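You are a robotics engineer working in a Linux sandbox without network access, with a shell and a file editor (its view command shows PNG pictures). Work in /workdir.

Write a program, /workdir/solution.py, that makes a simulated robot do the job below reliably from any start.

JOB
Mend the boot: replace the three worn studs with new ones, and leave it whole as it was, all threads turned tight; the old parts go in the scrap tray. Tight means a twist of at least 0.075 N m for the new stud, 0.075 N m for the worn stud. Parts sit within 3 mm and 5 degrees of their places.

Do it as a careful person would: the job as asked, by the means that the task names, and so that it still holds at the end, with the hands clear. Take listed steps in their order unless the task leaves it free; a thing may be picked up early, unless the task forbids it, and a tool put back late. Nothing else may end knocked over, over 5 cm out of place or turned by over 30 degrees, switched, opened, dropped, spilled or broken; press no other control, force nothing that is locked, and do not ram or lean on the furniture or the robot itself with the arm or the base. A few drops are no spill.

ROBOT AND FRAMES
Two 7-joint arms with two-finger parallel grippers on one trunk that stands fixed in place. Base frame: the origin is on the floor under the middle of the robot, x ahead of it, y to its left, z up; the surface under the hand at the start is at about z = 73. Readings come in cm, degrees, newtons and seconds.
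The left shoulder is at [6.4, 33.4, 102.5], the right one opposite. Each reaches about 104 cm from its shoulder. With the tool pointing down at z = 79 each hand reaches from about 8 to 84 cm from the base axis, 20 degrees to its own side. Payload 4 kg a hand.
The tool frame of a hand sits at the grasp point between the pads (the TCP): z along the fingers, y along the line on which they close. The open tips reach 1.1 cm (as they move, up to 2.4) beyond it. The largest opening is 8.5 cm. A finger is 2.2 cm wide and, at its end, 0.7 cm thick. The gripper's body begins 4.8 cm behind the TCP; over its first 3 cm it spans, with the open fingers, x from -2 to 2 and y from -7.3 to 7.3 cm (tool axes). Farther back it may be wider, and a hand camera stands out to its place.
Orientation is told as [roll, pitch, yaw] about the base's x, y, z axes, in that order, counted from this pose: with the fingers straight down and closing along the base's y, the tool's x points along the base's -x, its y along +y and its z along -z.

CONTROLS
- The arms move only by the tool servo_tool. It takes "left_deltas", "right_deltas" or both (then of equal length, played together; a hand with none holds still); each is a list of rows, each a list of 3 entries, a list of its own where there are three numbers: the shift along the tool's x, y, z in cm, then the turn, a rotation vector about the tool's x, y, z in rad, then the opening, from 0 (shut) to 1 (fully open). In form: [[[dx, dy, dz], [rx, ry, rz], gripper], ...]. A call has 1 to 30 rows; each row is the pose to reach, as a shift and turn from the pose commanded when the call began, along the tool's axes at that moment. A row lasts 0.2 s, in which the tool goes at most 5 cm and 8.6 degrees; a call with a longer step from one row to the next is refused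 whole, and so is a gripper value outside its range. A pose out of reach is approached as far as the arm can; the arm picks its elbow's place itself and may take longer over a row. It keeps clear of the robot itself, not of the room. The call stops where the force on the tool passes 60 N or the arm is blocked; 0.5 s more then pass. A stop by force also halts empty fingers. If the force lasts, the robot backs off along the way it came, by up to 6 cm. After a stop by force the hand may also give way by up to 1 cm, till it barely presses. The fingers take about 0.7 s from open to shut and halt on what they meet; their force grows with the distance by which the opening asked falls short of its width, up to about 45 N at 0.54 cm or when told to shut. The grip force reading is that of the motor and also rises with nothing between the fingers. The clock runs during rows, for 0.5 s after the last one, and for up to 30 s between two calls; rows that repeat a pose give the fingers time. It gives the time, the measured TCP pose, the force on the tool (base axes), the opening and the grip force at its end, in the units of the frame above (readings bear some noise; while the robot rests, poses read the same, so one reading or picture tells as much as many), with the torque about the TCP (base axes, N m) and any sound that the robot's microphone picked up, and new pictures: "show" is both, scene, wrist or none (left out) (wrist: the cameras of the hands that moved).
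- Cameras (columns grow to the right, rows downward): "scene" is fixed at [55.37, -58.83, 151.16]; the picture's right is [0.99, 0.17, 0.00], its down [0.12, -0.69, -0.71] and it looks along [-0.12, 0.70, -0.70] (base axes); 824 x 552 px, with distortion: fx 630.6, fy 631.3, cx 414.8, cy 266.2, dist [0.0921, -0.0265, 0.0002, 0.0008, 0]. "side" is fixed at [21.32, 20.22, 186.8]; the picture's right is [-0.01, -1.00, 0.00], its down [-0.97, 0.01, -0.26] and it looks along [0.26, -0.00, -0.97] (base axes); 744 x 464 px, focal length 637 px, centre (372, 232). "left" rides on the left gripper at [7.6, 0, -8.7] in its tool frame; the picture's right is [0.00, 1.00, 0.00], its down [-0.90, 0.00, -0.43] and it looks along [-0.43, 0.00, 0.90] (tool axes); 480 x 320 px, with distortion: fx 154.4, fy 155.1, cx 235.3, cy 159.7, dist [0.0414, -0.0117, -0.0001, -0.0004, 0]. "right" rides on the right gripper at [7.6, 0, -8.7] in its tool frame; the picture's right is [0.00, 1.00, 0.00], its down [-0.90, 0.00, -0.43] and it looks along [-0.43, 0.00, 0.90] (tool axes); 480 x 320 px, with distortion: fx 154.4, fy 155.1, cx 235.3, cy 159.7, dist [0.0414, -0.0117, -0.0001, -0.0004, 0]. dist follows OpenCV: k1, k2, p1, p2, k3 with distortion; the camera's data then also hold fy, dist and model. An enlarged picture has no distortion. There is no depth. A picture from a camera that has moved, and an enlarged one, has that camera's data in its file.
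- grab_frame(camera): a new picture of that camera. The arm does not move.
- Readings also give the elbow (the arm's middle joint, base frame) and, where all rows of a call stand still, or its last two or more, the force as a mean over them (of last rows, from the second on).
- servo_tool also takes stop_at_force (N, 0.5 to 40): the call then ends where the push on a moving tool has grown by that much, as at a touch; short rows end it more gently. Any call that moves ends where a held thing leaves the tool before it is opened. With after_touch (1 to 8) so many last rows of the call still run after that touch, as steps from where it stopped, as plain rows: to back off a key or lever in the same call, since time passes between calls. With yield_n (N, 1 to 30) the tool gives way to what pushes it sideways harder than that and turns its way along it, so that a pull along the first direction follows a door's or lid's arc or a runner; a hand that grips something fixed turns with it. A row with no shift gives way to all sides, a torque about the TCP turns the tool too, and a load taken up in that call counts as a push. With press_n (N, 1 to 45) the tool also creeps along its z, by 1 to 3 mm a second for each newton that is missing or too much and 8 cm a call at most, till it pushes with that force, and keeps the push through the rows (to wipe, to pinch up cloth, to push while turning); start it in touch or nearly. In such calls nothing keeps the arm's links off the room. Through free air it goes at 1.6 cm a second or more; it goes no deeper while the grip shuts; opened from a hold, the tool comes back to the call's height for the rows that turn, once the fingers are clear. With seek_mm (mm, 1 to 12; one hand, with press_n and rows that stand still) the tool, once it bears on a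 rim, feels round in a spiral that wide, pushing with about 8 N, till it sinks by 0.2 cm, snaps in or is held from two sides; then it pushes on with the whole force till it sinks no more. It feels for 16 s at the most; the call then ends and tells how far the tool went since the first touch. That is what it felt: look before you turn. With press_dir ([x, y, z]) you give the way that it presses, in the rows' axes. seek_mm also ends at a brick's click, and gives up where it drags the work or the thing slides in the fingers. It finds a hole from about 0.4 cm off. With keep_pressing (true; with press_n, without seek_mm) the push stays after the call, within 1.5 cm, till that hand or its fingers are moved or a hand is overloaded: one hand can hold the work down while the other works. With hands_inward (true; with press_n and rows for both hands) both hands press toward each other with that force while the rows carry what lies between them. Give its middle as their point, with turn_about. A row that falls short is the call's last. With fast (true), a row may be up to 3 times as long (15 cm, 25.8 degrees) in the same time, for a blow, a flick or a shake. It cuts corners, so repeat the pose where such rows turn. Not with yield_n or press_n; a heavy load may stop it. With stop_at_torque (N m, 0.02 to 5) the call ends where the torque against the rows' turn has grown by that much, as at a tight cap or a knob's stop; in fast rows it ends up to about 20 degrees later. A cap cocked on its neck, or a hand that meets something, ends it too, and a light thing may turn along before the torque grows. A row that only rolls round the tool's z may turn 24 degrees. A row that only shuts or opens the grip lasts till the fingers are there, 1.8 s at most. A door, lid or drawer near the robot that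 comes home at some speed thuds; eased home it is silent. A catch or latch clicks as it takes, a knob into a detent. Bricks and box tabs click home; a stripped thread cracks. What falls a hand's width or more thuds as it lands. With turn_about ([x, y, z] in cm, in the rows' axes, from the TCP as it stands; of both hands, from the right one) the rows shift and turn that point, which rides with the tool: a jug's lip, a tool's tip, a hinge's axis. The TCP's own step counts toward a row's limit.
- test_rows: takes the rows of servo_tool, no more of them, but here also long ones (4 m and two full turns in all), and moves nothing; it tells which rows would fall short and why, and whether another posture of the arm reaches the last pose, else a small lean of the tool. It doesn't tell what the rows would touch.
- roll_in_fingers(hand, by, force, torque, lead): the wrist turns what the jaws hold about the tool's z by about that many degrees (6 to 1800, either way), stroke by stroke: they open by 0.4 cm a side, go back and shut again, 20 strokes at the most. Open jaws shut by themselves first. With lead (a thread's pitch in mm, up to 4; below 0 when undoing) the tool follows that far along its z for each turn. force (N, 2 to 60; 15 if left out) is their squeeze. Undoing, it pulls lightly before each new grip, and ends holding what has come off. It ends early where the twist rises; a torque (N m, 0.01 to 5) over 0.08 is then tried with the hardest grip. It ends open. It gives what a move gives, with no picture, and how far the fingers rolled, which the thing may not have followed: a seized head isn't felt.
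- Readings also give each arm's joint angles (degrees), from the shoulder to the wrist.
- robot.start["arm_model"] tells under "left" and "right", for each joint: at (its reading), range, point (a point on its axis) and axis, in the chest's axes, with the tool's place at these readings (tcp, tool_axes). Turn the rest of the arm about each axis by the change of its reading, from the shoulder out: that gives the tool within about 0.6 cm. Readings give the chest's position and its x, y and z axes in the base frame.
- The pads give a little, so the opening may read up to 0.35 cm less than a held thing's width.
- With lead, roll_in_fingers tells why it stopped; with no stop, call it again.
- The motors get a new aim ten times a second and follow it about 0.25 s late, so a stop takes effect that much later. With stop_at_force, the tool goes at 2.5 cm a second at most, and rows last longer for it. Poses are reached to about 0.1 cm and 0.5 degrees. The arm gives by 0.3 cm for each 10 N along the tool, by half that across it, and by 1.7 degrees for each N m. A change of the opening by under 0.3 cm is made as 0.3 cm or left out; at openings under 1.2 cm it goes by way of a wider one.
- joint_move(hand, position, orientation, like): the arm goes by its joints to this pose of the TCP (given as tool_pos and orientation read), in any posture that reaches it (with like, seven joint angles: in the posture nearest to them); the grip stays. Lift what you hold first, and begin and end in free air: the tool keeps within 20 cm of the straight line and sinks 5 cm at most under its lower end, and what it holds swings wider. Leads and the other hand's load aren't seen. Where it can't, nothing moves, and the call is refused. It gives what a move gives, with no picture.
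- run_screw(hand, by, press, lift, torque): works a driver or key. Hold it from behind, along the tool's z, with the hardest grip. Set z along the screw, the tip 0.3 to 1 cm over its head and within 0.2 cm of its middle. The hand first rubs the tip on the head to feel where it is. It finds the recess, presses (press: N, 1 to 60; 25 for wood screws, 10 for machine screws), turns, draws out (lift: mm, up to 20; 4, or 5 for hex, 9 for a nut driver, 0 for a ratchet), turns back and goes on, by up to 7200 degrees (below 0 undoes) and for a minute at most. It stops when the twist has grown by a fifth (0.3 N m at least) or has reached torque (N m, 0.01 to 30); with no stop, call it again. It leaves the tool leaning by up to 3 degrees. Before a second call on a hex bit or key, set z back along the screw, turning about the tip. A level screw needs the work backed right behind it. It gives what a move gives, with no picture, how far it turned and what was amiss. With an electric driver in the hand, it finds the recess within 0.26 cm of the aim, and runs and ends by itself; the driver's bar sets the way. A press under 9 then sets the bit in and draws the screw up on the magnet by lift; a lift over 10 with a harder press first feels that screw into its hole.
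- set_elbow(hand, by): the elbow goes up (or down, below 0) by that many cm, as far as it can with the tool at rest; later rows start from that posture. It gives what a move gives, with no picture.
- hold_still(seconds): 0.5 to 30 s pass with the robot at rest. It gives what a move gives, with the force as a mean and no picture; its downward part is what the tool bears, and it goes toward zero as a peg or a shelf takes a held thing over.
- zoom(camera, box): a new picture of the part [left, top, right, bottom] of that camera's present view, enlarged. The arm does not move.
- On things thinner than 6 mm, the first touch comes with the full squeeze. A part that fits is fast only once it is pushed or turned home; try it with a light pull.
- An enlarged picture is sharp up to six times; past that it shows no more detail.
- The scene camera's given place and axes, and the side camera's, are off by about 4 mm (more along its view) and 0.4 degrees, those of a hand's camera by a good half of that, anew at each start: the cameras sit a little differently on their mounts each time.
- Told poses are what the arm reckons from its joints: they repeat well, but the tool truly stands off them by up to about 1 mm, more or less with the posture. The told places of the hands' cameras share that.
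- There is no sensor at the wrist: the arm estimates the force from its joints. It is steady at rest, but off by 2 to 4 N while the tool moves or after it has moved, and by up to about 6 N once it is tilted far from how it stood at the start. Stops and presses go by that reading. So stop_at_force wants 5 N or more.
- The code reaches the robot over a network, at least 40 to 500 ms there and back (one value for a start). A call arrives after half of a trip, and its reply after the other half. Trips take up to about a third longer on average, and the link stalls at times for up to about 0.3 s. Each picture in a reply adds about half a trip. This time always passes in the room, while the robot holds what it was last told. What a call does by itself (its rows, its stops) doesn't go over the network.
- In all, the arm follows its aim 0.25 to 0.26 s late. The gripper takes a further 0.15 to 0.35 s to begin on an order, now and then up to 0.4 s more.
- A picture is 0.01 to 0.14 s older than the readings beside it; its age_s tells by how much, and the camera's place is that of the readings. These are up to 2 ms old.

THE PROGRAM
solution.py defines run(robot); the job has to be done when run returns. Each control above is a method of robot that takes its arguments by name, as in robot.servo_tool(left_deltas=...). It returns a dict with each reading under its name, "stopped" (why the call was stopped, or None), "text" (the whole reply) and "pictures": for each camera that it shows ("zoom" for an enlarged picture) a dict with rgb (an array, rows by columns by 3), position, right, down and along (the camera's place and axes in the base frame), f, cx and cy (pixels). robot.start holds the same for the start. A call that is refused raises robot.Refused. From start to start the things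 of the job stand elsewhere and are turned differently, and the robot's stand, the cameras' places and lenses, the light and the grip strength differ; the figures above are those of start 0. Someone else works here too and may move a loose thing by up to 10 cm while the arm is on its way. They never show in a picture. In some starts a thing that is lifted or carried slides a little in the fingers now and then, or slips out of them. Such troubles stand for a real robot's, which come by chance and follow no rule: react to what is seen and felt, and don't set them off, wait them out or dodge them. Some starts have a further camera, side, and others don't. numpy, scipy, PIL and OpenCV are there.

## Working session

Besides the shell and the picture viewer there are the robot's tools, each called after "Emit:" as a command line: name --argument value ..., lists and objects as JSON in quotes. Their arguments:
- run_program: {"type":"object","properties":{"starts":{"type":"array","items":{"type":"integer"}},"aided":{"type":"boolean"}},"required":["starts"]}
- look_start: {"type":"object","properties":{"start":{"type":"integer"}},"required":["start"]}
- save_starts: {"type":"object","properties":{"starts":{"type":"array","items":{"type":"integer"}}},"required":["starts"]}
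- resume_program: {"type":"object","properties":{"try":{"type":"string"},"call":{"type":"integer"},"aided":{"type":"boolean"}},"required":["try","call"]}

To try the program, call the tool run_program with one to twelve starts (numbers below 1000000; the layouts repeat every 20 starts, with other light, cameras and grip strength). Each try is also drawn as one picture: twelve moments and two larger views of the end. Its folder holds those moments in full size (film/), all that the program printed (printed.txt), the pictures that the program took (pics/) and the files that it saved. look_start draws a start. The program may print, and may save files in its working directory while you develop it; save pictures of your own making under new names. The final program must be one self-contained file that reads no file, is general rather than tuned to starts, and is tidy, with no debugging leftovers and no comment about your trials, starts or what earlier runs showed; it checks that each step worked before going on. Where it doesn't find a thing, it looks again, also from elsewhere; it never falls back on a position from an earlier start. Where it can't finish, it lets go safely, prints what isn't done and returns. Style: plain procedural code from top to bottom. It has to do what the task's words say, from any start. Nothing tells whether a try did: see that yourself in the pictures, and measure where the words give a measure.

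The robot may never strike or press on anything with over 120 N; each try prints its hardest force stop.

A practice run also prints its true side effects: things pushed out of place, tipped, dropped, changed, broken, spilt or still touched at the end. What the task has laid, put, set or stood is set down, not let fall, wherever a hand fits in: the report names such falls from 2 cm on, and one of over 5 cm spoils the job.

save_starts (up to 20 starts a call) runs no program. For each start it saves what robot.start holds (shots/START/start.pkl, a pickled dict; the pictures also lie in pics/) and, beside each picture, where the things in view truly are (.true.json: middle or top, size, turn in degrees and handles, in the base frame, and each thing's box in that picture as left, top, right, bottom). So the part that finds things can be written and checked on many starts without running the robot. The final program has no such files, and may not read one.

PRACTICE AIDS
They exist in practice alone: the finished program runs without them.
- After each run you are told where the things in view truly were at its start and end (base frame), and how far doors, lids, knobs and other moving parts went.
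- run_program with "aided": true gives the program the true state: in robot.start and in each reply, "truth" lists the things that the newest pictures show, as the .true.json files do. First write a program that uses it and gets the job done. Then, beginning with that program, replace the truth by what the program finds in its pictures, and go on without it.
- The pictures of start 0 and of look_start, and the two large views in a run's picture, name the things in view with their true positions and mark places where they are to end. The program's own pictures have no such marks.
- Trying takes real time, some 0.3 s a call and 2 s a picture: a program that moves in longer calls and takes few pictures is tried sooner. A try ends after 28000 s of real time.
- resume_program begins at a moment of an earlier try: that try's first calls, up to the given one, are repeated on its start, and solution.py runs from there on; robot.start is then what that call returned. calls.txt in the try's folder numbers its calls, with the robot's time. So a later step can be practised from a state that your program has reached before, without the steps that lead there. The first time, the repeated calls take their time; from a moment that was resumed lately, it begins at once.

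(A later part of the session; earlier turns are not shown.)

```bash
cd /workdir; cat dev/arm.py
```

```text
# ---------------------------------------------------------------- places

def wrap(angle, period=360):
    return (angle + period / 2) % period - period / 2


def bearing(way):
    return np.degrees(np.arctan2(way[1], way[0]))


def direction(heading, tilt=90):
    return pose_of(heading, tilt, 0)[:, 2]


def apart(a, b):
    return np.hypot(a[0] - b[0], a[1] - b[1])


def at_height(place, height):
    return np.array([place[0], place[1], height], float)


def on_sole(place):
    return place[2] > SOLE - 3


def on_board(place, margin=0.0):
    return cv2.pointPolygonTest(state['board'], (float(place[0]), float(place[1])), True) > margin


def board_axes():
    """Across the board, and along it towards the tray."""
    return np.array([np.cross(state['along'], UP), state['along']])


def board_place(across, along):
    return state['middle'] + [across, along] @ board_axes()


def clearing():
    """A bare part of the board beside the rack, neither near to the robot nor far from it."""
    return min(board_place(-11, -20), board_place(11, -20), key=lambda place: abs(place[0] - 48))


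def from_boot(place):
    """Bearing and distance of a place from the boot's spine."""
    way = at_height(place - state['boot'], 0)
    way -= np.clip(way @ state['along'], -8.5, 8.5) * state['along']
    return bearing(way), np.linalg.norm(way)


def off_box(places, middle, half_sizes):
    """How far places lie outside a rectangle that is set square on the board; below zero inside it."""
    return (np.abs((places - middle) @ board_axes().T) - half_sizes).max(-1)


def off_tray(places):
    return off_box(places, state['tray'], (4.8, 6.3))


def crowding(middle, side, lean):
    """How badly a hand with its fingertips at `middle` would cut into the board, the boot, the tray and the rack."""
    balls = middle + HAND[:, :3] @ pose_of(side, lean, 0).T
    things = [(np.abs(off_tray(balls)) - 0.15, TRAY_FLOOR + 2.4)]
    things += [(off_box(balls, hole, (1.4, 2.8)), RACK + 1) for hole in state['rack']]
    if not on_sole(middle):
        things.append((off_box(balls, state['boot'], (5, 13.5)), SOLE + 1))
    gaps = np.array([np.maximum(beside, balls[:, 2] - top) - HAND[:, 3] for beside, top in things])
    return (np.minimum(gaps - 0.3, 0) ** 2).sum()


# ---------------------------------------------------------------- arms

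def reading(hand, name):
    return state['reply'][hand + '_' + name]


def position(hand):
    return np.array(reading(hand, 'tool_pos'), float)


def tool_axes(hand):
    return Rotation.from_euler('xyz', reading(hand, 'orientation'), degrees=True).as_matrix() * [-1, 1, -1]


def facing(hand):
    """The bearing at which the hand's camera stands out; the fingers close across it."""
    return bearing(tool_axes(hand)[:, 0])


def roll(hand):
    """How far the last joint stands from the middle of its range, about the tool's z."""
    arm = state['arms'][hand]
    return reading(hand, 'joint angles')[6] * np.sign(np.dot(arm['axis'][6], arm['tool_axes'][2]))


def reach_left(hand, target, pointing=-UP):
    """How much reach is to spare with the TCP at `target`, and how much room to the shoulder and the other arm."""
    base, shoulder, elbow, wrist = (np.array(state['arms'][hand]['point'][joint]) for joint in (0, 1, 3, 5))
    length = np.linalg.norm(elbow - shoulder) + np.linalg.norm(wrist - elbow)
    shoulder = state['reply']['chest position'] + at_height(base, shoulder[2])
    stretch = np.linalg.norm(target - WRIST * pointing - shoulder)
    return min(length - stretch, 3 * (stretch - 24), 24 + SIDE[hand] * target[1])


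def ease(hand, *places):
    return min(reach_left(hand, at_height(place, CRUISE)) for place in places)


def best_hand(*places):
    return max(SIDE, key=lambda hand: ease(hand, *places))


def note(hand, reply):
    """Keep a reply, and notice when the stud that the hand carries is gone."""
    state['reply'] = reply
    brief(hand)  #DEV
    if hand == state['carrier'] and reading(hand, 'finger_gap') < 0.5:
        state.update(carrier=None, lost=position(hand))
        raise Setback('the stud has slipped out of the fingers')


def play(robot, hand, rows, **limits):
    """Run rows of (shift, turn, gap between the fingers); tells whether the call was stopped."""
    state['gap', hand] = rows[-1][2]
    rows = [[[float(v) for v in shift], [float(v) for v in turn], gap / FULL_GAP] for shift, turn, gap in rows]
    note(hand, robot.servo_tool(**{hand + '_deltas': rows}, **limits))
    return bool(state['reply']['stopped'])


def set_gap(robot, hand, gap):
    play(robot, hand, [(STILL, STILL, gap)])


def back_off(robot, hand, distance, gap):
    """Draw back along the fingers, then set their gap."""
    shift = (0, 0, -distance)
    play(robot, hand, [(shift, STILL, state['gap', hand])] * 2 + [(shift, STILL, gap)])


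def let_go(robot, hand, distance=0.0):
    state['carrier'] = None
    back_off(robot, hand, distance, CLEAR_GAP)


def travel(robot, hand, target, pointing=-UP, step=4.0, **limits):
    """Go straight to `target` and swing the fingers to `pointing`; tells whether something stopped the hand."""
    shift, way = (target - position(hand)) @ tool_axes(hand), pointing @ tool_axes(hand)
    turn = np.cross(UP, way) / np.sinc(np.arccos(min(way[2], 1)) / np.pi)
    count = int(np.clip(np.ceil(max(np.linalg.norm(shift) / step, np.linalg.norm(turn) / 0.12)), 1, 29))
    parts = np.minimum(np.arange(1, count + 2) / count, 1)
    return play(robot, hand, [(shift * part, turn * part, state['gap', hand]) for part in parts], **limits)


def sink(robot, hand, target, pointing=-UP):
    """Go down among the things on the board, slowly enough to stop at any of them."""
    if travel(robot, hand, target, pointing, step=1.0, stop_at_force=15):
        raise Setback('something is in the way of the %s hand' % hand)


def centre_on(robot, hand, place):
    for _ in range(3):
        if apart(position(hand), place) < 0.045:
            return
        travel(robot, hand, at_height(place, position(hand)[2]))


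def feel(robot, hand, target, pointing=-UP):
    """Creep towards `target` until a small push meets something; gives the place of the touch, or None."""
    way = (target - position(hand)) / np.linalg.norm(target - position(hand))
    for _ in range(4):
        if not travel(robot, hand, target, pointing, step=0.2, stop_at_force=5):
            break
        touch = position(hand)
        travel(robot, hand, touch + PUSH * way, pointing)
        if (position(hand) - touch) @ way < PUSH / 2:
            return touch
    return None


def lift_free(robot, hand):
    """Draw back a little with what the hand grips; tells whether it came along."""
    pointing = tool_axes(hand)[:, 2]
    target = position(hand) - 1.2 * pointing
    return any(not travel(robot, hand, target, pointing, step=0.2, stop_at_force=7) for _ in range(2))


def turning_rows(degrees, advance, gap):
    count = max(1, int(np.ceil(abs(degrees) / 23.5)))
    parts = np.minimum(np.arange(1, count + 2) / count, 1)
    return [((0, 0, advance * part), (0, 0, np.radians(degrees) * part), gap) for part in parts]


def spin(robot, hand, degrees):
    if abs(degrees) > 1:
        play(robot, hand, turning_rows(degrees, 0, state['gap', hand]))


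def face(robot, hand, side, period=360, near=0):
    """Spin the hand's camera to the bearing `side`, or to that repeat of it which leaves the roll nearest to `near`."""
    spin(robot, hand, near - roll(hand) + wrap(facing(hand) - side + roll(hand) - near, period))


def rise(robot, hand):
    """Go up to where the hand passes over everything on the board; a leaning hand first backs out."""
    pointing = tool_axes(hand)[:, 2]
    if position(hand)[2] < CRUISE - 0.5:
        if hand != state['carrier'] and state['gap', hand] == 0 and reading(hand, 'finger_gap') > 0.5:
            set_gap(robot, hand, CLEAR_GAP)
        if pointing[2] > -0.99:
            travel(robot, hand, position(hand) - 6 * pointing, pointing)
        travel(robot, hand, at_height(position(hand), max(position(hand)[2], CRUISE)))


def unwind(robot, hand):
    """High above the board, bring the arm back to a posture far from the ends of its joints."""
    target = np.array([45, 28 * SIDE[hand], TABLE + 36])
    travel(robot, hand, at_height(position(hand), target[2]))
    travel(robot, hand, target)
    note(hand, robot.joint_move(hand=hand, position=target.tolist(), orientation=[0, 0, 180], like=EASY_POSTURE))


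def cross_to(robot, hand, target):
    """Go to `target` above everything on the board."""
    rise(robot, hand)
    for again in (False, True):
        if again or np.abs(reading(hand, 'joint angles')[:5:2]).max() > 130:
            unwind(robot, hand)
        if apart(position(hand), target) > 8 and abs(roll(hand)) > 100:
            spin(robot, hand, np.sign(roll(hand)) * 90 - roll(hand))
        if not travel(robot, hand, at_height(target, max(target[2], CRUISE))) and apart(position(hand), target) < 1.5:
            return
    raise Setback('the %s hand did not get where it was sent' % hand)


def park(robot, hand):
    cross_to(robot, hand, np.array([30, 39 * SIDE[hand], TABLE + 35]))
    state['out'].discard(hand)


def fly(robot, hand, target):
    """Bring one hand above `target`, with the other one out of its way."""
    for other in state['out'] - {hand}:
        park(robot, other)
    state['out'].add(hand)
    cross_to(robot, hand, target)


# ---------------------------------------------------------------- looking

def enlarge(robot, hand, place, width):
    """An enlarged picture from the hand's camera, `width` of its pixels wide, about `place`."""
    camera = dict(state['camera', hand])
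    camera.update({name: tool_axes(hand) @ camera[name] for name in ('position', 'right', 'down', 'along')})
    camera['position'] += position(hand)
    whole = np.array(camera['rgb'].shape[1::-1])
    size = np.round(whole * min(1, width / whole[0]))
    corner = np.clip(np.round(project(camera, place) - size / 2), 0, whole - size)
    return robot.zoom(camera=hand, box=[int(v) for v in (*corner, *(corner + size))])['pictures']['zoom']


def look_down(robot, place, height, width):
    """A picture from as nearly straight above `place` as a hand gets; a hand with a stud keeps the work."""
    target = at_height(place, height) - [state['camera', 'left']['position'][0], 0, 0]
    hand = state['carrier'] or max(SIDE, key=lambda h: reach_left(h, target)
                                   + 22 * (state['out'] == {h} and reach_left(h, target) > 0))
    while reach_left(hand, target) < 2:
        target += 0.03 * (np.array([25, 25 * SIDE[hand], height]) - target)
    fly(robot, hand, target)
    face(robot, hand, 0)
    return enlarge(robot, hand, place, width)


def survey(robot):
    """Find the board, the boot and the tray; places noted on the boot move along with it."""
    start = state.get('boot', np.array([52.0, 5.0, SOLE]))
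    for shift in ([0, 0], [0, 15], [0, -20], [-10, 0], [0, 30], [8, 0]):
        place = at_height(start[:2] + shift, BOARD)
        layout = read_layout(look_down(robot, place, TABLE + 39, np.inf))
        if 'boot' in layout and apart(layout['boot'], place) > 5:
            layout = read_layout(look_down(robot, layout['boot'], TABLE + 39, np.inf))
        log('layout', {k: v.round(1).tolist() for k, v in layout.items() if k != 'board'})  #DEV
        if 'boot' in layout and 'tray' in layout:
            state.update(layout)
            moved = at_height(state['boot'] - start, 0)
            state['legs'] = [(hand, socket + moved) for hand, socket in state['legs']]
            for name in ('hole', 'started'):
                if state[name] is not None and on_sole(state[name]):
                    state[name] = state[name] + moved
            return
    raise Setback('the board with the boot and the tray is not to be seen')


def find_on_boot(robot, kind, expected):
    """Places of the worn studs or the empty sockets; looks from further places while some are missing."""
    height, least = (SOLE + 0.5, 0.17) if kind == 'worn' else (SOLE, 0.28)
    best = []
    for shift in ([0, 0, 0], [0, 6, 0], [0, -6, 0], [-5, 0, 0]):
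        spots = read_spots(look_down(robot, state['boot'] + shift, TABLE + 26, 300), kind, height, state['boot'])
        log('spots', kind, [(p[:2].round(1).tolist(), round(float(c), 2), round(from_boot(p)[1], 1)) for p, c in spots[:6]])  #DEV
        places = [at_height(place, SOLE) for place, contrast in spots if contrast > least and apart(place, state['boot']) < 13]
        best = max(best, places[:max(expected, 1)], key=len)
        if len(best) >= expected:
            break
    return best


def find_spares(robot, expected):
    """Places of the new studs that stand in the rack."""
    best = []
    for along in (-23, -16, -30, 0, 23):
        middle = at_height(board_place(0, along), RACK)
        spots = read_spots(look_down(robot, middle, TABLE + 26, 260), 'new', RACK + 0.5, middle)
        log('spots spare', [(p[:2].round(1).tolist(), round(float(c), 2)) for p, c in spots[:6]])  #DEV
        places = [at_height(place, RACK) for place, contrast in spots
                  if contrast > 0.2 and on_board(place, 1) and from_boot(place)[1] > 6]
        best = max(best, places[:expected], key=len)
        if len(best) >= expected:
            break
    return best


def look_in_tray(robot, hand):
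    """The clearest spot on the tray's floor, and how many studs lie in the tray."""
    fly(robot, hand, at_height(state['tray'], CRUISE))
    face(robot, hand, from_boot(state['tray'])[0])
    cell = 0.1
    colours, places, in_view = plan_view(enlarge(robot, hand, state['tray'], 200), TRAY_FLOOR + 1, state['tray'], 15, cell)
    floor = largest_patch(in_view & is_red(colours), 3)
    tray = hull_of(floor)
    things = cv2.morphologyEx((tray & ~floor).astype(np.uint8), cv2.MORPH_OPEN, np.ones((7, 7), np.uint8))
    log('tray', round(tray.sum() * cell ** 2), places[tray].mean(0).round(1) if tray.any() else None, 'things', things.sum() * cell ** 2)  #DEV
    if not 100 < tray.sum() * cell ** 2 < 180:
        raise Setback('the tray is not where it was seen')
    to_wall, to_things = (cell * cv2.distanceTransform(mask.astype(np.uint8), cv2.DIST_L2, 5) for mask in (tray, floor))
    room = np.minimum(to_wall - 1.5, to_things)
    return places[np.unravel_index(room.argmax(), room.shape)], round(things.sum() * cell ** 2 / 2.6)


def locate(robot, hand, kind, guess, poses=STANDING):
    """Measure a stud or socket from two opposite sides, so that the camera's own errors cancel: (place, pose).

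    Beside the boot or off the board the hand stays high, and a little to the side that has more room.
    """
    side, distance = from_boot(guess)
    aside = 0 * UP
    if not on_sole(guess) and (distance < 10 or not on_board(guess)):
        aside = direction(side) * (5 if distance < 20 else -5)
    fly(robot, hand, at_height(guess + aside, CRUISE))
    if not on_sole(guess):
        face(robot, hand, side + 90, 180)
        if not aside.any():
            sink(robot, hand, at_height(guess, RACK + 9))
    for _ in range(2):
        first = enlarge(robot, hand, guess, 80)
        quality, pixel, pose = match(first, kind, guess, poses, 2.2 if poses is STANDING else 1.2)
        guess = on_level(first, pixel, guess[2])
        if quality < GOOD_FIT:
            log('quality', kind, quality)  #DEV
            raise Setback('no %s where it was seen' % NAME[kind])
        if apart(guess + aside, position(hand)) < 1.0:
            break
        travel(robot, hand, at_height(guess + aside, position(hand)[2]))
    spin(robot, hand, -180 if roll(hand) > 0 else 180)
    second = enlarge(robot, hand, guess, 80)
    quality_2, pixel_2, pose_2 = match(second, kind, guess, poses, 1.5)
    place = crossing([first, second], [pixel, pixel_2])
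    log('located', kind, place.round(2), round(quality, 2), round(quality_2, 2), pose, pose_2, round(np.linalg.norm(project(second, place) - pixel_2), 1))  #DEV
    if quality_2 < GOOD_FIT or abs(place[2] - guess[2]) > 2.5 or np.linalg.norm(project(second, place) - pixel_2) > 25:
        raise Setback('the two views of a %s disagree' % NAME[kind])
    return place, pose if quality > quality_2 else pose_2


def may_stand(place):
    """Whether a stud that stands upright at this place is one that belongs there."""
    if on_sole(place):
        return apart(place, state['hole']) > 2.5
    return any(apart(place, known) < 2.5 for known in state['rack'] + state['laid'])


def spot_lost(robot, kind, viewpoint):
    """Places where a stud seems to lie astray, as seen from above `viewpoint`; the likeliest first."""
    picture = look_down(robot, viewpoint, TABLE + 30, 300)
    hand, = state['out']
    found = []
    for height in (SOLE, BOARD + 0.8):
        for place, contrast in read_spots(picture, 'any', height, viewpoint):
            over_boot = from_boot(on_level(picture, project(picture, place), SOLE))[1] < 5.5
            if (contrast < 0.42 or over_boot != on_sole(place) or off_box(place, state['middle'], (23, 35)) > 0
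                    or kind == 'new' and off_tray(place) < 0):
                continue
            close = enlarge(robot, hand, place, 80)
            fits = [match(close, kind, place, FALLEN, 1.0)] + [match(close, other, place, STANDING, 1.0) for other in NAME]
            log('candidate', place.round(1), round(contrast, 2), round(fits[0][0], 2), fits[0][2], {k: round(float(v[0]), 2) for k, v in zip(NAME, fits[1:])})  #DEV
            best = max(range(len(fits)), key=lambda i: fits[i][0])
            quality, pixel, _ = fits[best]
            if quality > GOOD_FIT + 0.03 and (best == 0 or best < 3 and not may_stand(place)):
                found.append((quality, on_level(close, pixel, height)))
    return [place for _, place in sorted(found, key=lambda pair: -pair[0])]


def find_lost(robot, kind):
    """Search the boot, the board and the table round it for the stud that was lost: (place, pose)."""
    last_seen = at_height(state['lost'], BOARD)
    viewpoints = [board_place(across, along) for across in (-11, 11) for along in (-24, 0, 24)]
    for viewpoint in sorted([last_seen] + viewpoints, key=lambda place: apart(place, last_seen)):
        for guess in spot_lost(robot, kind, viewpoint):
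            try:
                place, pose = locate(robot, best_hand(guess), kind, guess, STANDING + FALLEN)
            except Setback:
                continue
            if pose[1] or not may_stand(place):
                state['lost'] = place
                return place, pose
    state['lost'] = None
    raise Setback('the %s that was lost is not to be seen' % NAME[kind])
```

```bash
cd /workdir; cat dev/job.py; cat dev/dbg.py; cat dev/build.sh; cat dev/key.py
```

```text
# ---------------------------------------------------------------- handling a standing stud

def take_hold(robot, hand, kind, guess, near_roll):
    """Grip a standing stud by its flats, just above the flange.

    On the sole the last joint ends near `near_roll`; lower down, the hand's camera keeps away from the boot.
    """
    fly(robot, hand, at_height(guess, CRUISE))
    set_gap(robot, hand, 0)
    place, (_, _, flats) = locate(robot, hand, kind, guess)
    if on_sole(place):
        face(robot, hand, flats + 90, 60, near_roll)
    else:
        away = from_boot(place)[0]
        face(robot, hand, away + wrap(flats + 90 - away, 60))
    top = place + (TOP[kind] + FINGERTIP) * UP
    travel(robot, hand, top + 1.3 * UP)
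    touch = feel(robot, hand, top - 1.3 * UP)
    if touch is None:
        raise Setback('the top of the %s was not felt' % NAME[kind])
    log('felt', (touch - top).round(2))  #DEV
    place[2] += touch[2] - top[2]
    back_off(robot, hand, PUSH + 0.5, CLEAR_GAP)
    travel(robot, hand, place + GRIP * UP, step=0.4, stop_at_force=8)
    centre_on(robot, hand, place)
    if abs(position(hand)[2] - place[2] - GRIP) > 0.06:
        travel(robot, hand, place + GRIP * UP)
    set_gap(robot, hand, 0)
    tell(robot, hand, 'held')  #DEV
    if not HEX_WIDTH - 0.1 < reading(hand, 'finger_gap') < HEX_WIDTH + 0.2:
        let_go(robot, hand)
        raise Setback('the fingers missed the flats of the %s' % NAME[kind])
    state['hole'] = place


def unscrew(robot, hand):
    """Turn the gripped stud out, stroke by stroke under a light pull; tells whether it came to follow the hand."""
    lead = PITCH * STROKE / 360
    for _ in range(12):
        before = position(hand)
        play(robot, hand, [(STILL, STILL, 0)] + turning_rows(-STROKE, -lead - PUSH, 0))
        if position(hand)[2] > before[2] + lead + PUSH / 3:
            if lift_free(robot, hand):
                return True
            travel(robot, hand, at_height(position(hand), before[2] + lead + PUSH))
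        turn_back = [((0, 0, PUSH), turn, CLEAR_GAP) for _, turn, _ in turning_rows(STROKE, 0, CLEAR_GAP)]
        play(robot, hand, [((0, 0, PUSH), STILL, gap) for gap in (0, 0, CLEAR_GAP)] + turn_back)
    return False


def take_out(robot, hand, kind, guess):
    """Take a stud out of a socket or out of the rack."""
    take_hold(robot, hand, kind, guess, STROKE / 2)
    state.update(carrier=hand, lost=None, started=None)
    if not (unscrew(robot, hand) if on_sole(guess) else lift_free(robot, hand)):
        let_go(robot, hand)
        state['lost'] = state['hole']
        raise Setback('the %s does not come out' % NAME[kind])
    tell(robot, hand, 'out')  #DEV


def start_thread(robot, hand, guess):
    """Set the held stud on a socket and turn it until a pull shows that the thread has caught; then let go."""
    state['hole'] = guess
    place, _ = locate(robot, hand, 'socket', guess)
    seat = place + (SHANK + GRIP) * UP
    seat = seat + state.get('offset', 0)  #DEV
    for attempt in range(4):
        spin(robot, hand, -165 - roll(hand))
        travel(robot, hand, seat + 1.3 * UP)
        centre_on(robot, hand, seat)
        tell(robot, hand, 'over socket')  #DEV
        if feel(robot, hand, seat - 1.3 * UP) is None:
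            raise Setback('the socket was not felt')
        tell(robot, hand, 'on socket')  #DEV
        if attempt:
            play(robot, hand, [(STILL, STILL, 0)] * 3, press_n=8, seek_mm=4)
        play(robot, hand, turning_rows(330, PITCH, 0))
        seated = position(hand)[2]
        back_off(robot, hand, 2 * PUSH, 0)
        tell(robot, hand, 'pulled')  #DEV
        if position(hand)[2] < seated + 0.12:
            let_go(robot, hand, -PUSH)
            state['started'] = at_height(position(hand), seated - GRIP)
            return
        travel(robot, hand, at_height(position(hand), seat[2] + 1.3))
    state['lost'] = position(hand)
    raise Setback('the thread does not catch')


def screw_home(robot, hand):
    """Run the gripped stud down by long strokes, and tighten it by short ones that feel the twist rise."""
    for _ in range(4):
        resists = play(robot, hand, turning_rows(STROKE, PITCH * STROKE / 360, 0), stop_at_torque=0.3)
        resists = resists or reading(hand, 'finger_gap') > HEX_WIDTH + 0.12
        set_gap(robot, hand, CLEAR_GAP)
        face(robot, hand, facing(hand), 60, -STROKE / 2)
        if resists:
            break
        set_gap(robot, hand, 0)
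    for _ in range(5):
        note(hand, robot.roll_in_fingers(hand=hand, by=900, force=25, torque=0.2, lead=10 * PITCH))
        tell(robot, hand, 'rolled')  #DEV
        if 'twist' in (state['reply']['stopped'] or '') and state['reply'].get('fingers rolled', 0) < 20:
            set_gap(robot, hand, CLEAR_GAP)
            return
    raise Setback('the new stud does not get tight')


def lay_in_tray(robot, hand):
    """Set the held stud down on the clearest part of the tray's floor."""
    spot, _ = look_in_tray(robot, hand)
    rest = at_height(spot, TRAY_FLOOR + SHANK + GRIP)
    travel(robot, hand, at_height(spot, CRUISE))
    sink(robot, hand, rest + 3 * UP)
    touch = feel(robot, hand, rest - 1.5 * UP)
    if touch is None or touch[2] > rest[2] + 1.5:
        raise Setback('the floor of the tray was not felt')
    let_go(robot, hand, PUSH)
    state['laid'].append(spot)
    rise(robot, hand)
    tell(robot, hand, 'laid')  #DEV


# ---------------------------------------------------------------- handling a fallen stud

def pinch(robot, hand, middle, side, lean, clearance):
    """Grip what lies at `middle`, with the fingertips just off the surface; tells whether a stud came along.

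    The hand's camera stands at the bearing `side`, and the hand leans that way.
    """
    pointing = -direction(side, lean)
    target = middle - FINGERTIP * pointing
    fly(robot, hand, at_height(target - 6 * pointing, CRUISE))
    face(robot, hand, side)
    set_gap(robot, hand, CLEAR_GAP + 0.4)
    sink(robot, hand, target - 6 * pointing, pointing)
    feel(robot, hand, target + 2 * pointing, pointing)
    log('touch', side, lean, ((position(hand) - target) @ tool_axes(hand)).round(2))  #DEV
    back_off(robot, hand, PUSH + clearance, 0)
    tell(robot, hand, 'pinched')  #DEV
    if 1.25 < reading(hand, 'finger_gap') < 1.9 and lift_free(robot, hand) and reading(hand, 'finger_gap') > 1.25:
        state['carrier'] = hand
        return True
    let_go(robot, hand)
    return False


def pick_up(robot, hand, kind, place, pose):
    """Pick up a stud that lies astray: across its axis, from the side that has the most room.

    A new stud that lies flat in the clearing is taken from the side of its head, so that it can be tipped up.
    """
    def awkwardness(grip):
        side, lean, shift = grip
        wrist = middle + (FINGERTIP + WRIST) * direction(side, lean)
        cost = crowding(middle + shift * direction(side), side, lean) + abs(shift) / 4
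        cost += max(2 - reach_left(hand, middle + FINGERTIP * UP, -direction(side, lean)), 0)
        cost += max(off_box(wrist, state['middle'], (np.inf, 36)), 0) + (lean > 0) * max(off_box(wrist, state['middle'], (24, np.inf)), 0)
        cost += sum(abs(wrap(side - other, 180)) < 25 for other in tried)
        cost += bool(pose[1] % 180) * np.sin(np.radians(side - pose[0])) ** 2 / 2
        if kind == 'new' and pose[1] > 90 and apart(place, clearing()) < 5:
            return cost + abs(lean - 25) / 100 + abs(wrap(side - pose[0])) / 180
        return cost + lean / 200

    tried = []
    for _ in range(3):
        if tried:
            place, pose = locate(robot, hand, kind, place, STANDING + FALLEN)
        middle = place + 0.3 * direction(*pose[:2])
        side, lean, shift = min(itertools.product(pose[0] + np.arange(0, 360, 15), (0, 12, 25, 35), (0, -0.5, 0.5)), key=awkwardness)
        log('grip', side, lean, shift, round(awkwardness((side, lean, shift)), 2))  #DEV
        if pinch(robot, hand, middle + shift * direction(side), side, lean, 0.1):
            return
        tried.append(side)
    raise Setback('the %s cannot be picked up' % NAME[kind])


def put_aside(robot, hand):
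    """Set the held stud down in the clearing; the hand of that side tips it back, to make it lean on its shank."""
    inward = bearing(state['along'])
    pointing = -direction(inward, -45 if hand == best_hand(clearing()) else 0)
    target = clearing() - FINGERTIP * pointing
    fly(robot, hand, at_height(target, CRUISE))
    face(robot, hand, inward)
    sink(robot, hand, target + 4 * UP, pointing)
    if feel(robot, hand, target - UP, pointing) is None:
        raise Setback('the board was not felt')
    let_go(robot, hand, PUSH)
    state['lost'] = clearing()
    rise(robot, hand)
    tell(robot, hand, 'put aside', 8)  #DEV


# ---------------------------------------------------------------- the job

def scrap_worn(robot, remaining):
    """Bring one worn stud into the tray, from the boot or from where it has fallen."""
    if not state['carrier'] and state['lost'] is not None:
        place, pose = find_lost(robot, 'worn')
        if on_sole(place) and not pose[1]:
            take_out(robot, best_hand(place, state['tray']), 'worn', place)
        else:
            pick_up(robot, best_hand(place, state['tray']), 'worn', place, pose)
    elif not state['carrier']:
        worn = find_on_boot(robot, 'worn', remaining)
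        if not worn:
            state['lost'] = state['boot']
            raise Setback('no worn stud is to be seen on the boot')
        place = min(worn, key=lambda place: apart(place, state['tray']))
        take_out(robot, best_hand(place, state['tray']), 'worn', place)
    lay_in_tray(robot, state['carrier'])


def check_tray(robot):
    """See that all worn studs lie in the tray, and fetch one that does not."""
    if state['carrier'] or look_in_tray(robot, best_hand(state['tray']))[1] < WORN_STUDS:
        state['lost'] = state['tray']
        scrap_worn(robot, 0)
        if look_in_tray(robot, best_hand(state['tray']))[1] < WORN_STUDS:
            raise Setback('a worn stud is missing from the tray')


def plan_fit(robot, remaining, sources):
    """Choose one of the (hand, stud) `sources`, and the (hand, socket) legs to the socket that is hardest to reach.

    Where that hand does not reach the socket, the stud changes hands in another socket.
    """
    def worth(plan):
        (first, stud), legs = plan
        stops = [stud] + [socket for _, socket in legs]
        return min(ease(hand, stops[i], stops[i + 1]) for i, (hand, _) in enumerate(legs)), ease(first, stud)

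    sockets = find_on_boot(robot, 'socket', remaining)
    if not sockets:
        raise Setback('no empty socket is to be seen')
    direct = [max(((source, [(source[0], socket)]) for source in sources), key=worth) for socket in sockets]
    plans = [min(direct, key=worth)]
    goal = plans[0][1][0][1]
    if worth(plans[0])[0] < 1.5:
        plans += [(source, [(source[0], via), (taker, goal)]) for source in sources for via in sockets
                  for taker in SIDE if via is not goal and taker != source[0]]
    source, state['legs'] = max(plans, key=worth)
    log('plan', source[1].round(1), [(h, s.round(1).tolist()) for h, s in state['legs']])  #DEV
    return source


def regain_new(robot, remaining):
    """Get hold of the lost new stud by its head; one that has fallen is first made to lean on its shank."""
    for _ in range(6):
        if state['carrier']:
            put_aside(robot, state['carrier'])
        place, (heading, tilt, twist) = find_lost(robot, 'new')
        if on_sole(place) and not tilt:
            hand = best_hand(place)
            take_out(robot, hand, 'new', place)
        elif tilt < 45 and apart(place, clearing()) < 5:
            hand = best_hand(place)
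            if not pinch(robot, hand, place, heading + 180, -tilt, 0.25 if tilt else 0.9):
                continue
        else:
            pick_up(robot, best_hand(place, clearing()), 'new', place, (heading, tilt, twist))
            continue
        state['lost'] = place
        plan_fit(robot, remaining, [(hand, place)])
        state['lost'] = None
        return
    raise Setback('the new stud that has fallen cannot be stood up')


def fit_new(robot, remaining):
    """Bring one new stud from the rack into a socket, and turn it tight."""
    while state['legs'] or state['started'] is None:
        if state['lost'] is not None:
            regain_new(robot, remaining)
        elif state['started'] is not None:
            take_out(robot, state['legs'][0][0], 'new', state['started'])
        elif not state['carrier']:
            spares = find_spares(robot, remaining)
            if not spares:
                state['lost'] = clearing()
                raise Setback('no spare stud is to be seen')
            hand, spare = plan_fit(robot, remaining, list(itertools.product(SIDE, spares)))
            take_out(robot, hand, 'new', spare)
        start_thread(robot, *state['legs'][0])
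        state['legs'].pop(0)
    hand = best_hand(state['started'])
    take_hold(robot, hand, 'new', state['started'], -STROKE / 2)
    screw_home(robot, hand)


def check_boot(robot):
    for kind in ('worn', 'socket'):
        if find_on_boot(robot, kind, 0):
            raise Setback('the boot still shows a bare %s' % NAME[kind])


def persist(step, robot, *arguments):
    """Do a step; after a setback look over the board afresh and go on from there. Tells whether it worked."""
    state.update(lost=None, started=None, legs=[])
    for tries_left in range(5, -1, -1):
        try:
            if tries_left < 5:
                survey(robot)
            step(robot, *arguments)
            return True
        except (Setback, robot.Refused) as setback:
            print('%s: %s.' % ('Trying again' if tries_left else 'Not done', setback))
            log('SETBACK', setback)  #DEV
    if state['carrier']:
        put_aside(robot, state['carrier'])
    return False


def begin(robot):
    state.update(reply=robot.start, arms=robot.start['arm_model'], out=set(SIDE), laid=[],
                 carrier=None, lost=None, hole=None, started=None, legs=[])
    for hand in SIDE:
        camera = dict(robot.start['pictures'][hand])
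        camera['position'] = camera['position'] - position(hand)
        camera.update({name: camera[name] @ tool_axes(hand) for name in ('position', 'right', 'down', 'along')})
        state['camera', hand], state['gap', hand] = camera, FULL_GAP


def run(robot):
    begin(robot)
    try:
        survey(robot)
        state['rack'] = find_spares(robot, WORN_STUDS)
        done = [persist(scrap_worn, robot, remaining) for remaining in range(WORN_STUDS, 0, -1)]
        done += [persist(check_tray, robot)]
        done += [persist(fit_new, robot, remaining) for remaining in range(WORN_STUDS, 0, -1)]
        done += [persist(check_boot, robot)]
        for hand in list(state['out']):
            park(robot, hand)
        print('The boot is mended.' if all(done) else 'The boot is not fully mended.')
    except (Setback, robot.Refused) as setback:
        print('Not done, and broken off: %s.' % setback)


def log(*a):
    open('log.txt', 'a').write(' '.join(str(x) for x in a) + '\n')


def brief(h, tag=''):
    import sys
    f = sys._getframe(1); names = []
    while f and len(names) < 3:
        if f.f_code.co_name not in ('play', 'persist', 'run', 'note', 'travel', '<genexpr>'): names.append(f.f_code.co_name)
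        f = f.f_back
        if f and f.f_code.co_name == 'run': break
    r = state['reply']
    if r['time_s'] > state.get('cap', 1800): raise TimeUp
    log(' ', r['time_s'], h[0], '<'.join(names[:2]), r[h+'_tool_pos'], r[h+'_orientation'], 'F', r[h+'_force'], 'M', r[h+'_moment'][2], 'gap', r[h+'_finger_gap'], r[h+'_grip_force'], 'J', [int(v) for v in r[h+'_joint angles']], 'E', int(r[h+'_elbow'][1]), ('STOP ' + r['stopped'][-0:][:75]) if r['stopped'] else '',
        [l[:150] for l in r['text'].split('\n') if not l.startswith(('left_', 'right_', 'left j', 'right j', 'chest', 'time_s', 'stopped', 'head pan'))] or '')


def tell(robot, h, tag, within=3.5):
    r = robot.grab_frame(camera=h)
    if 'truth' in r:
        log('TRUTH', tag, [(t['name'][:4], t['centre'], t['yaw'], t['tilt']) for t in r['truth'] if t['name'].endswith('stud') and apart(t['centre'], position(h)) < within or t['name'] in ('football boot',)])


def lost(robot):
    r = robot.grab_frame(camera='scene')
    log('LOST', [(t['name'][:4], t['centre'], t['yaw'], t['tilt']) for t in r.get('truth', []) if t['name'].endswith('stud')])


class TimeUp(BaseException):
    pass
#!/bin/bash
cd /workdir
if [ "$1" = dev ]; then cat dev/head.py dev/vis.py dev/arm.py dev/job.py dev/dbg.py $2 > solution.py
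else cat dev/head.py dev/vis.py dev/arm.py dev/job.py | grep -v '#DEV' > solution.py; fi
python3 -c "import solution"
import sys,re,ast
# key.py DIR [from] [to] : key lines of a log
d=sys.argv[1]; a=int(sys.argv[2]) if len(sys.argv)>2 else 0; b=int(sys.argv[3]) if len(sys.argv)>3 else 60
out=[];t=0
for i,l in enumerate(open('runs/'+d+'/log.txt')):
    l=l.rstrip()
    if l.startswith('  '):
        t=l.split()[0]; continue
    if l.startswith(('layout','spots','felt','TRUTH held','TRUTH out','TRUTH over','TRUTH on ')): continue
    if l.startswith('candidate'):
        m=re.match(r'candidate \[(.*?)\] (\S+) (\S+) \[(.*?)\] (.*)',l); st=ast.literal_eval(m[5].replace('np.float64','').replace('np.float32',''))
        if float(m[3])<0.42 or max(st.values())>float(m[3])+.08: continue
        l='cand %s c%.2f q%s [%s] %s'%(' '.join(m[1].split()),float(m[2]),m[3],' '.join(m[4].split()),list(st.values()))
    if l.startswith(('LOST','TRUTH')):
        k=l.index('['); L=ast.literal_eval(l[k:]); 
        if l.startswith('LOST'): L=[x for x in L if x[3]>2 or not(abs(x[1][2]-76.5)<.05 or 86.75<x[1][2]<87.15)]
        l=l[:k]+' '.join('%s%s y%d t%d'%(x[0][0],x[1],x[2],x[3]) for x in L if x[0]!='foot')
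    out.append('%d %s %s'%(i,t,re.sub(r' +',' ',l.replace('np.float64',''))[:150]))
print('\n'.join(out[a:b])); print('of',len(out))
```

```bash
cd /workdir; dev/build.sh dev
```

```text
(no output)
```

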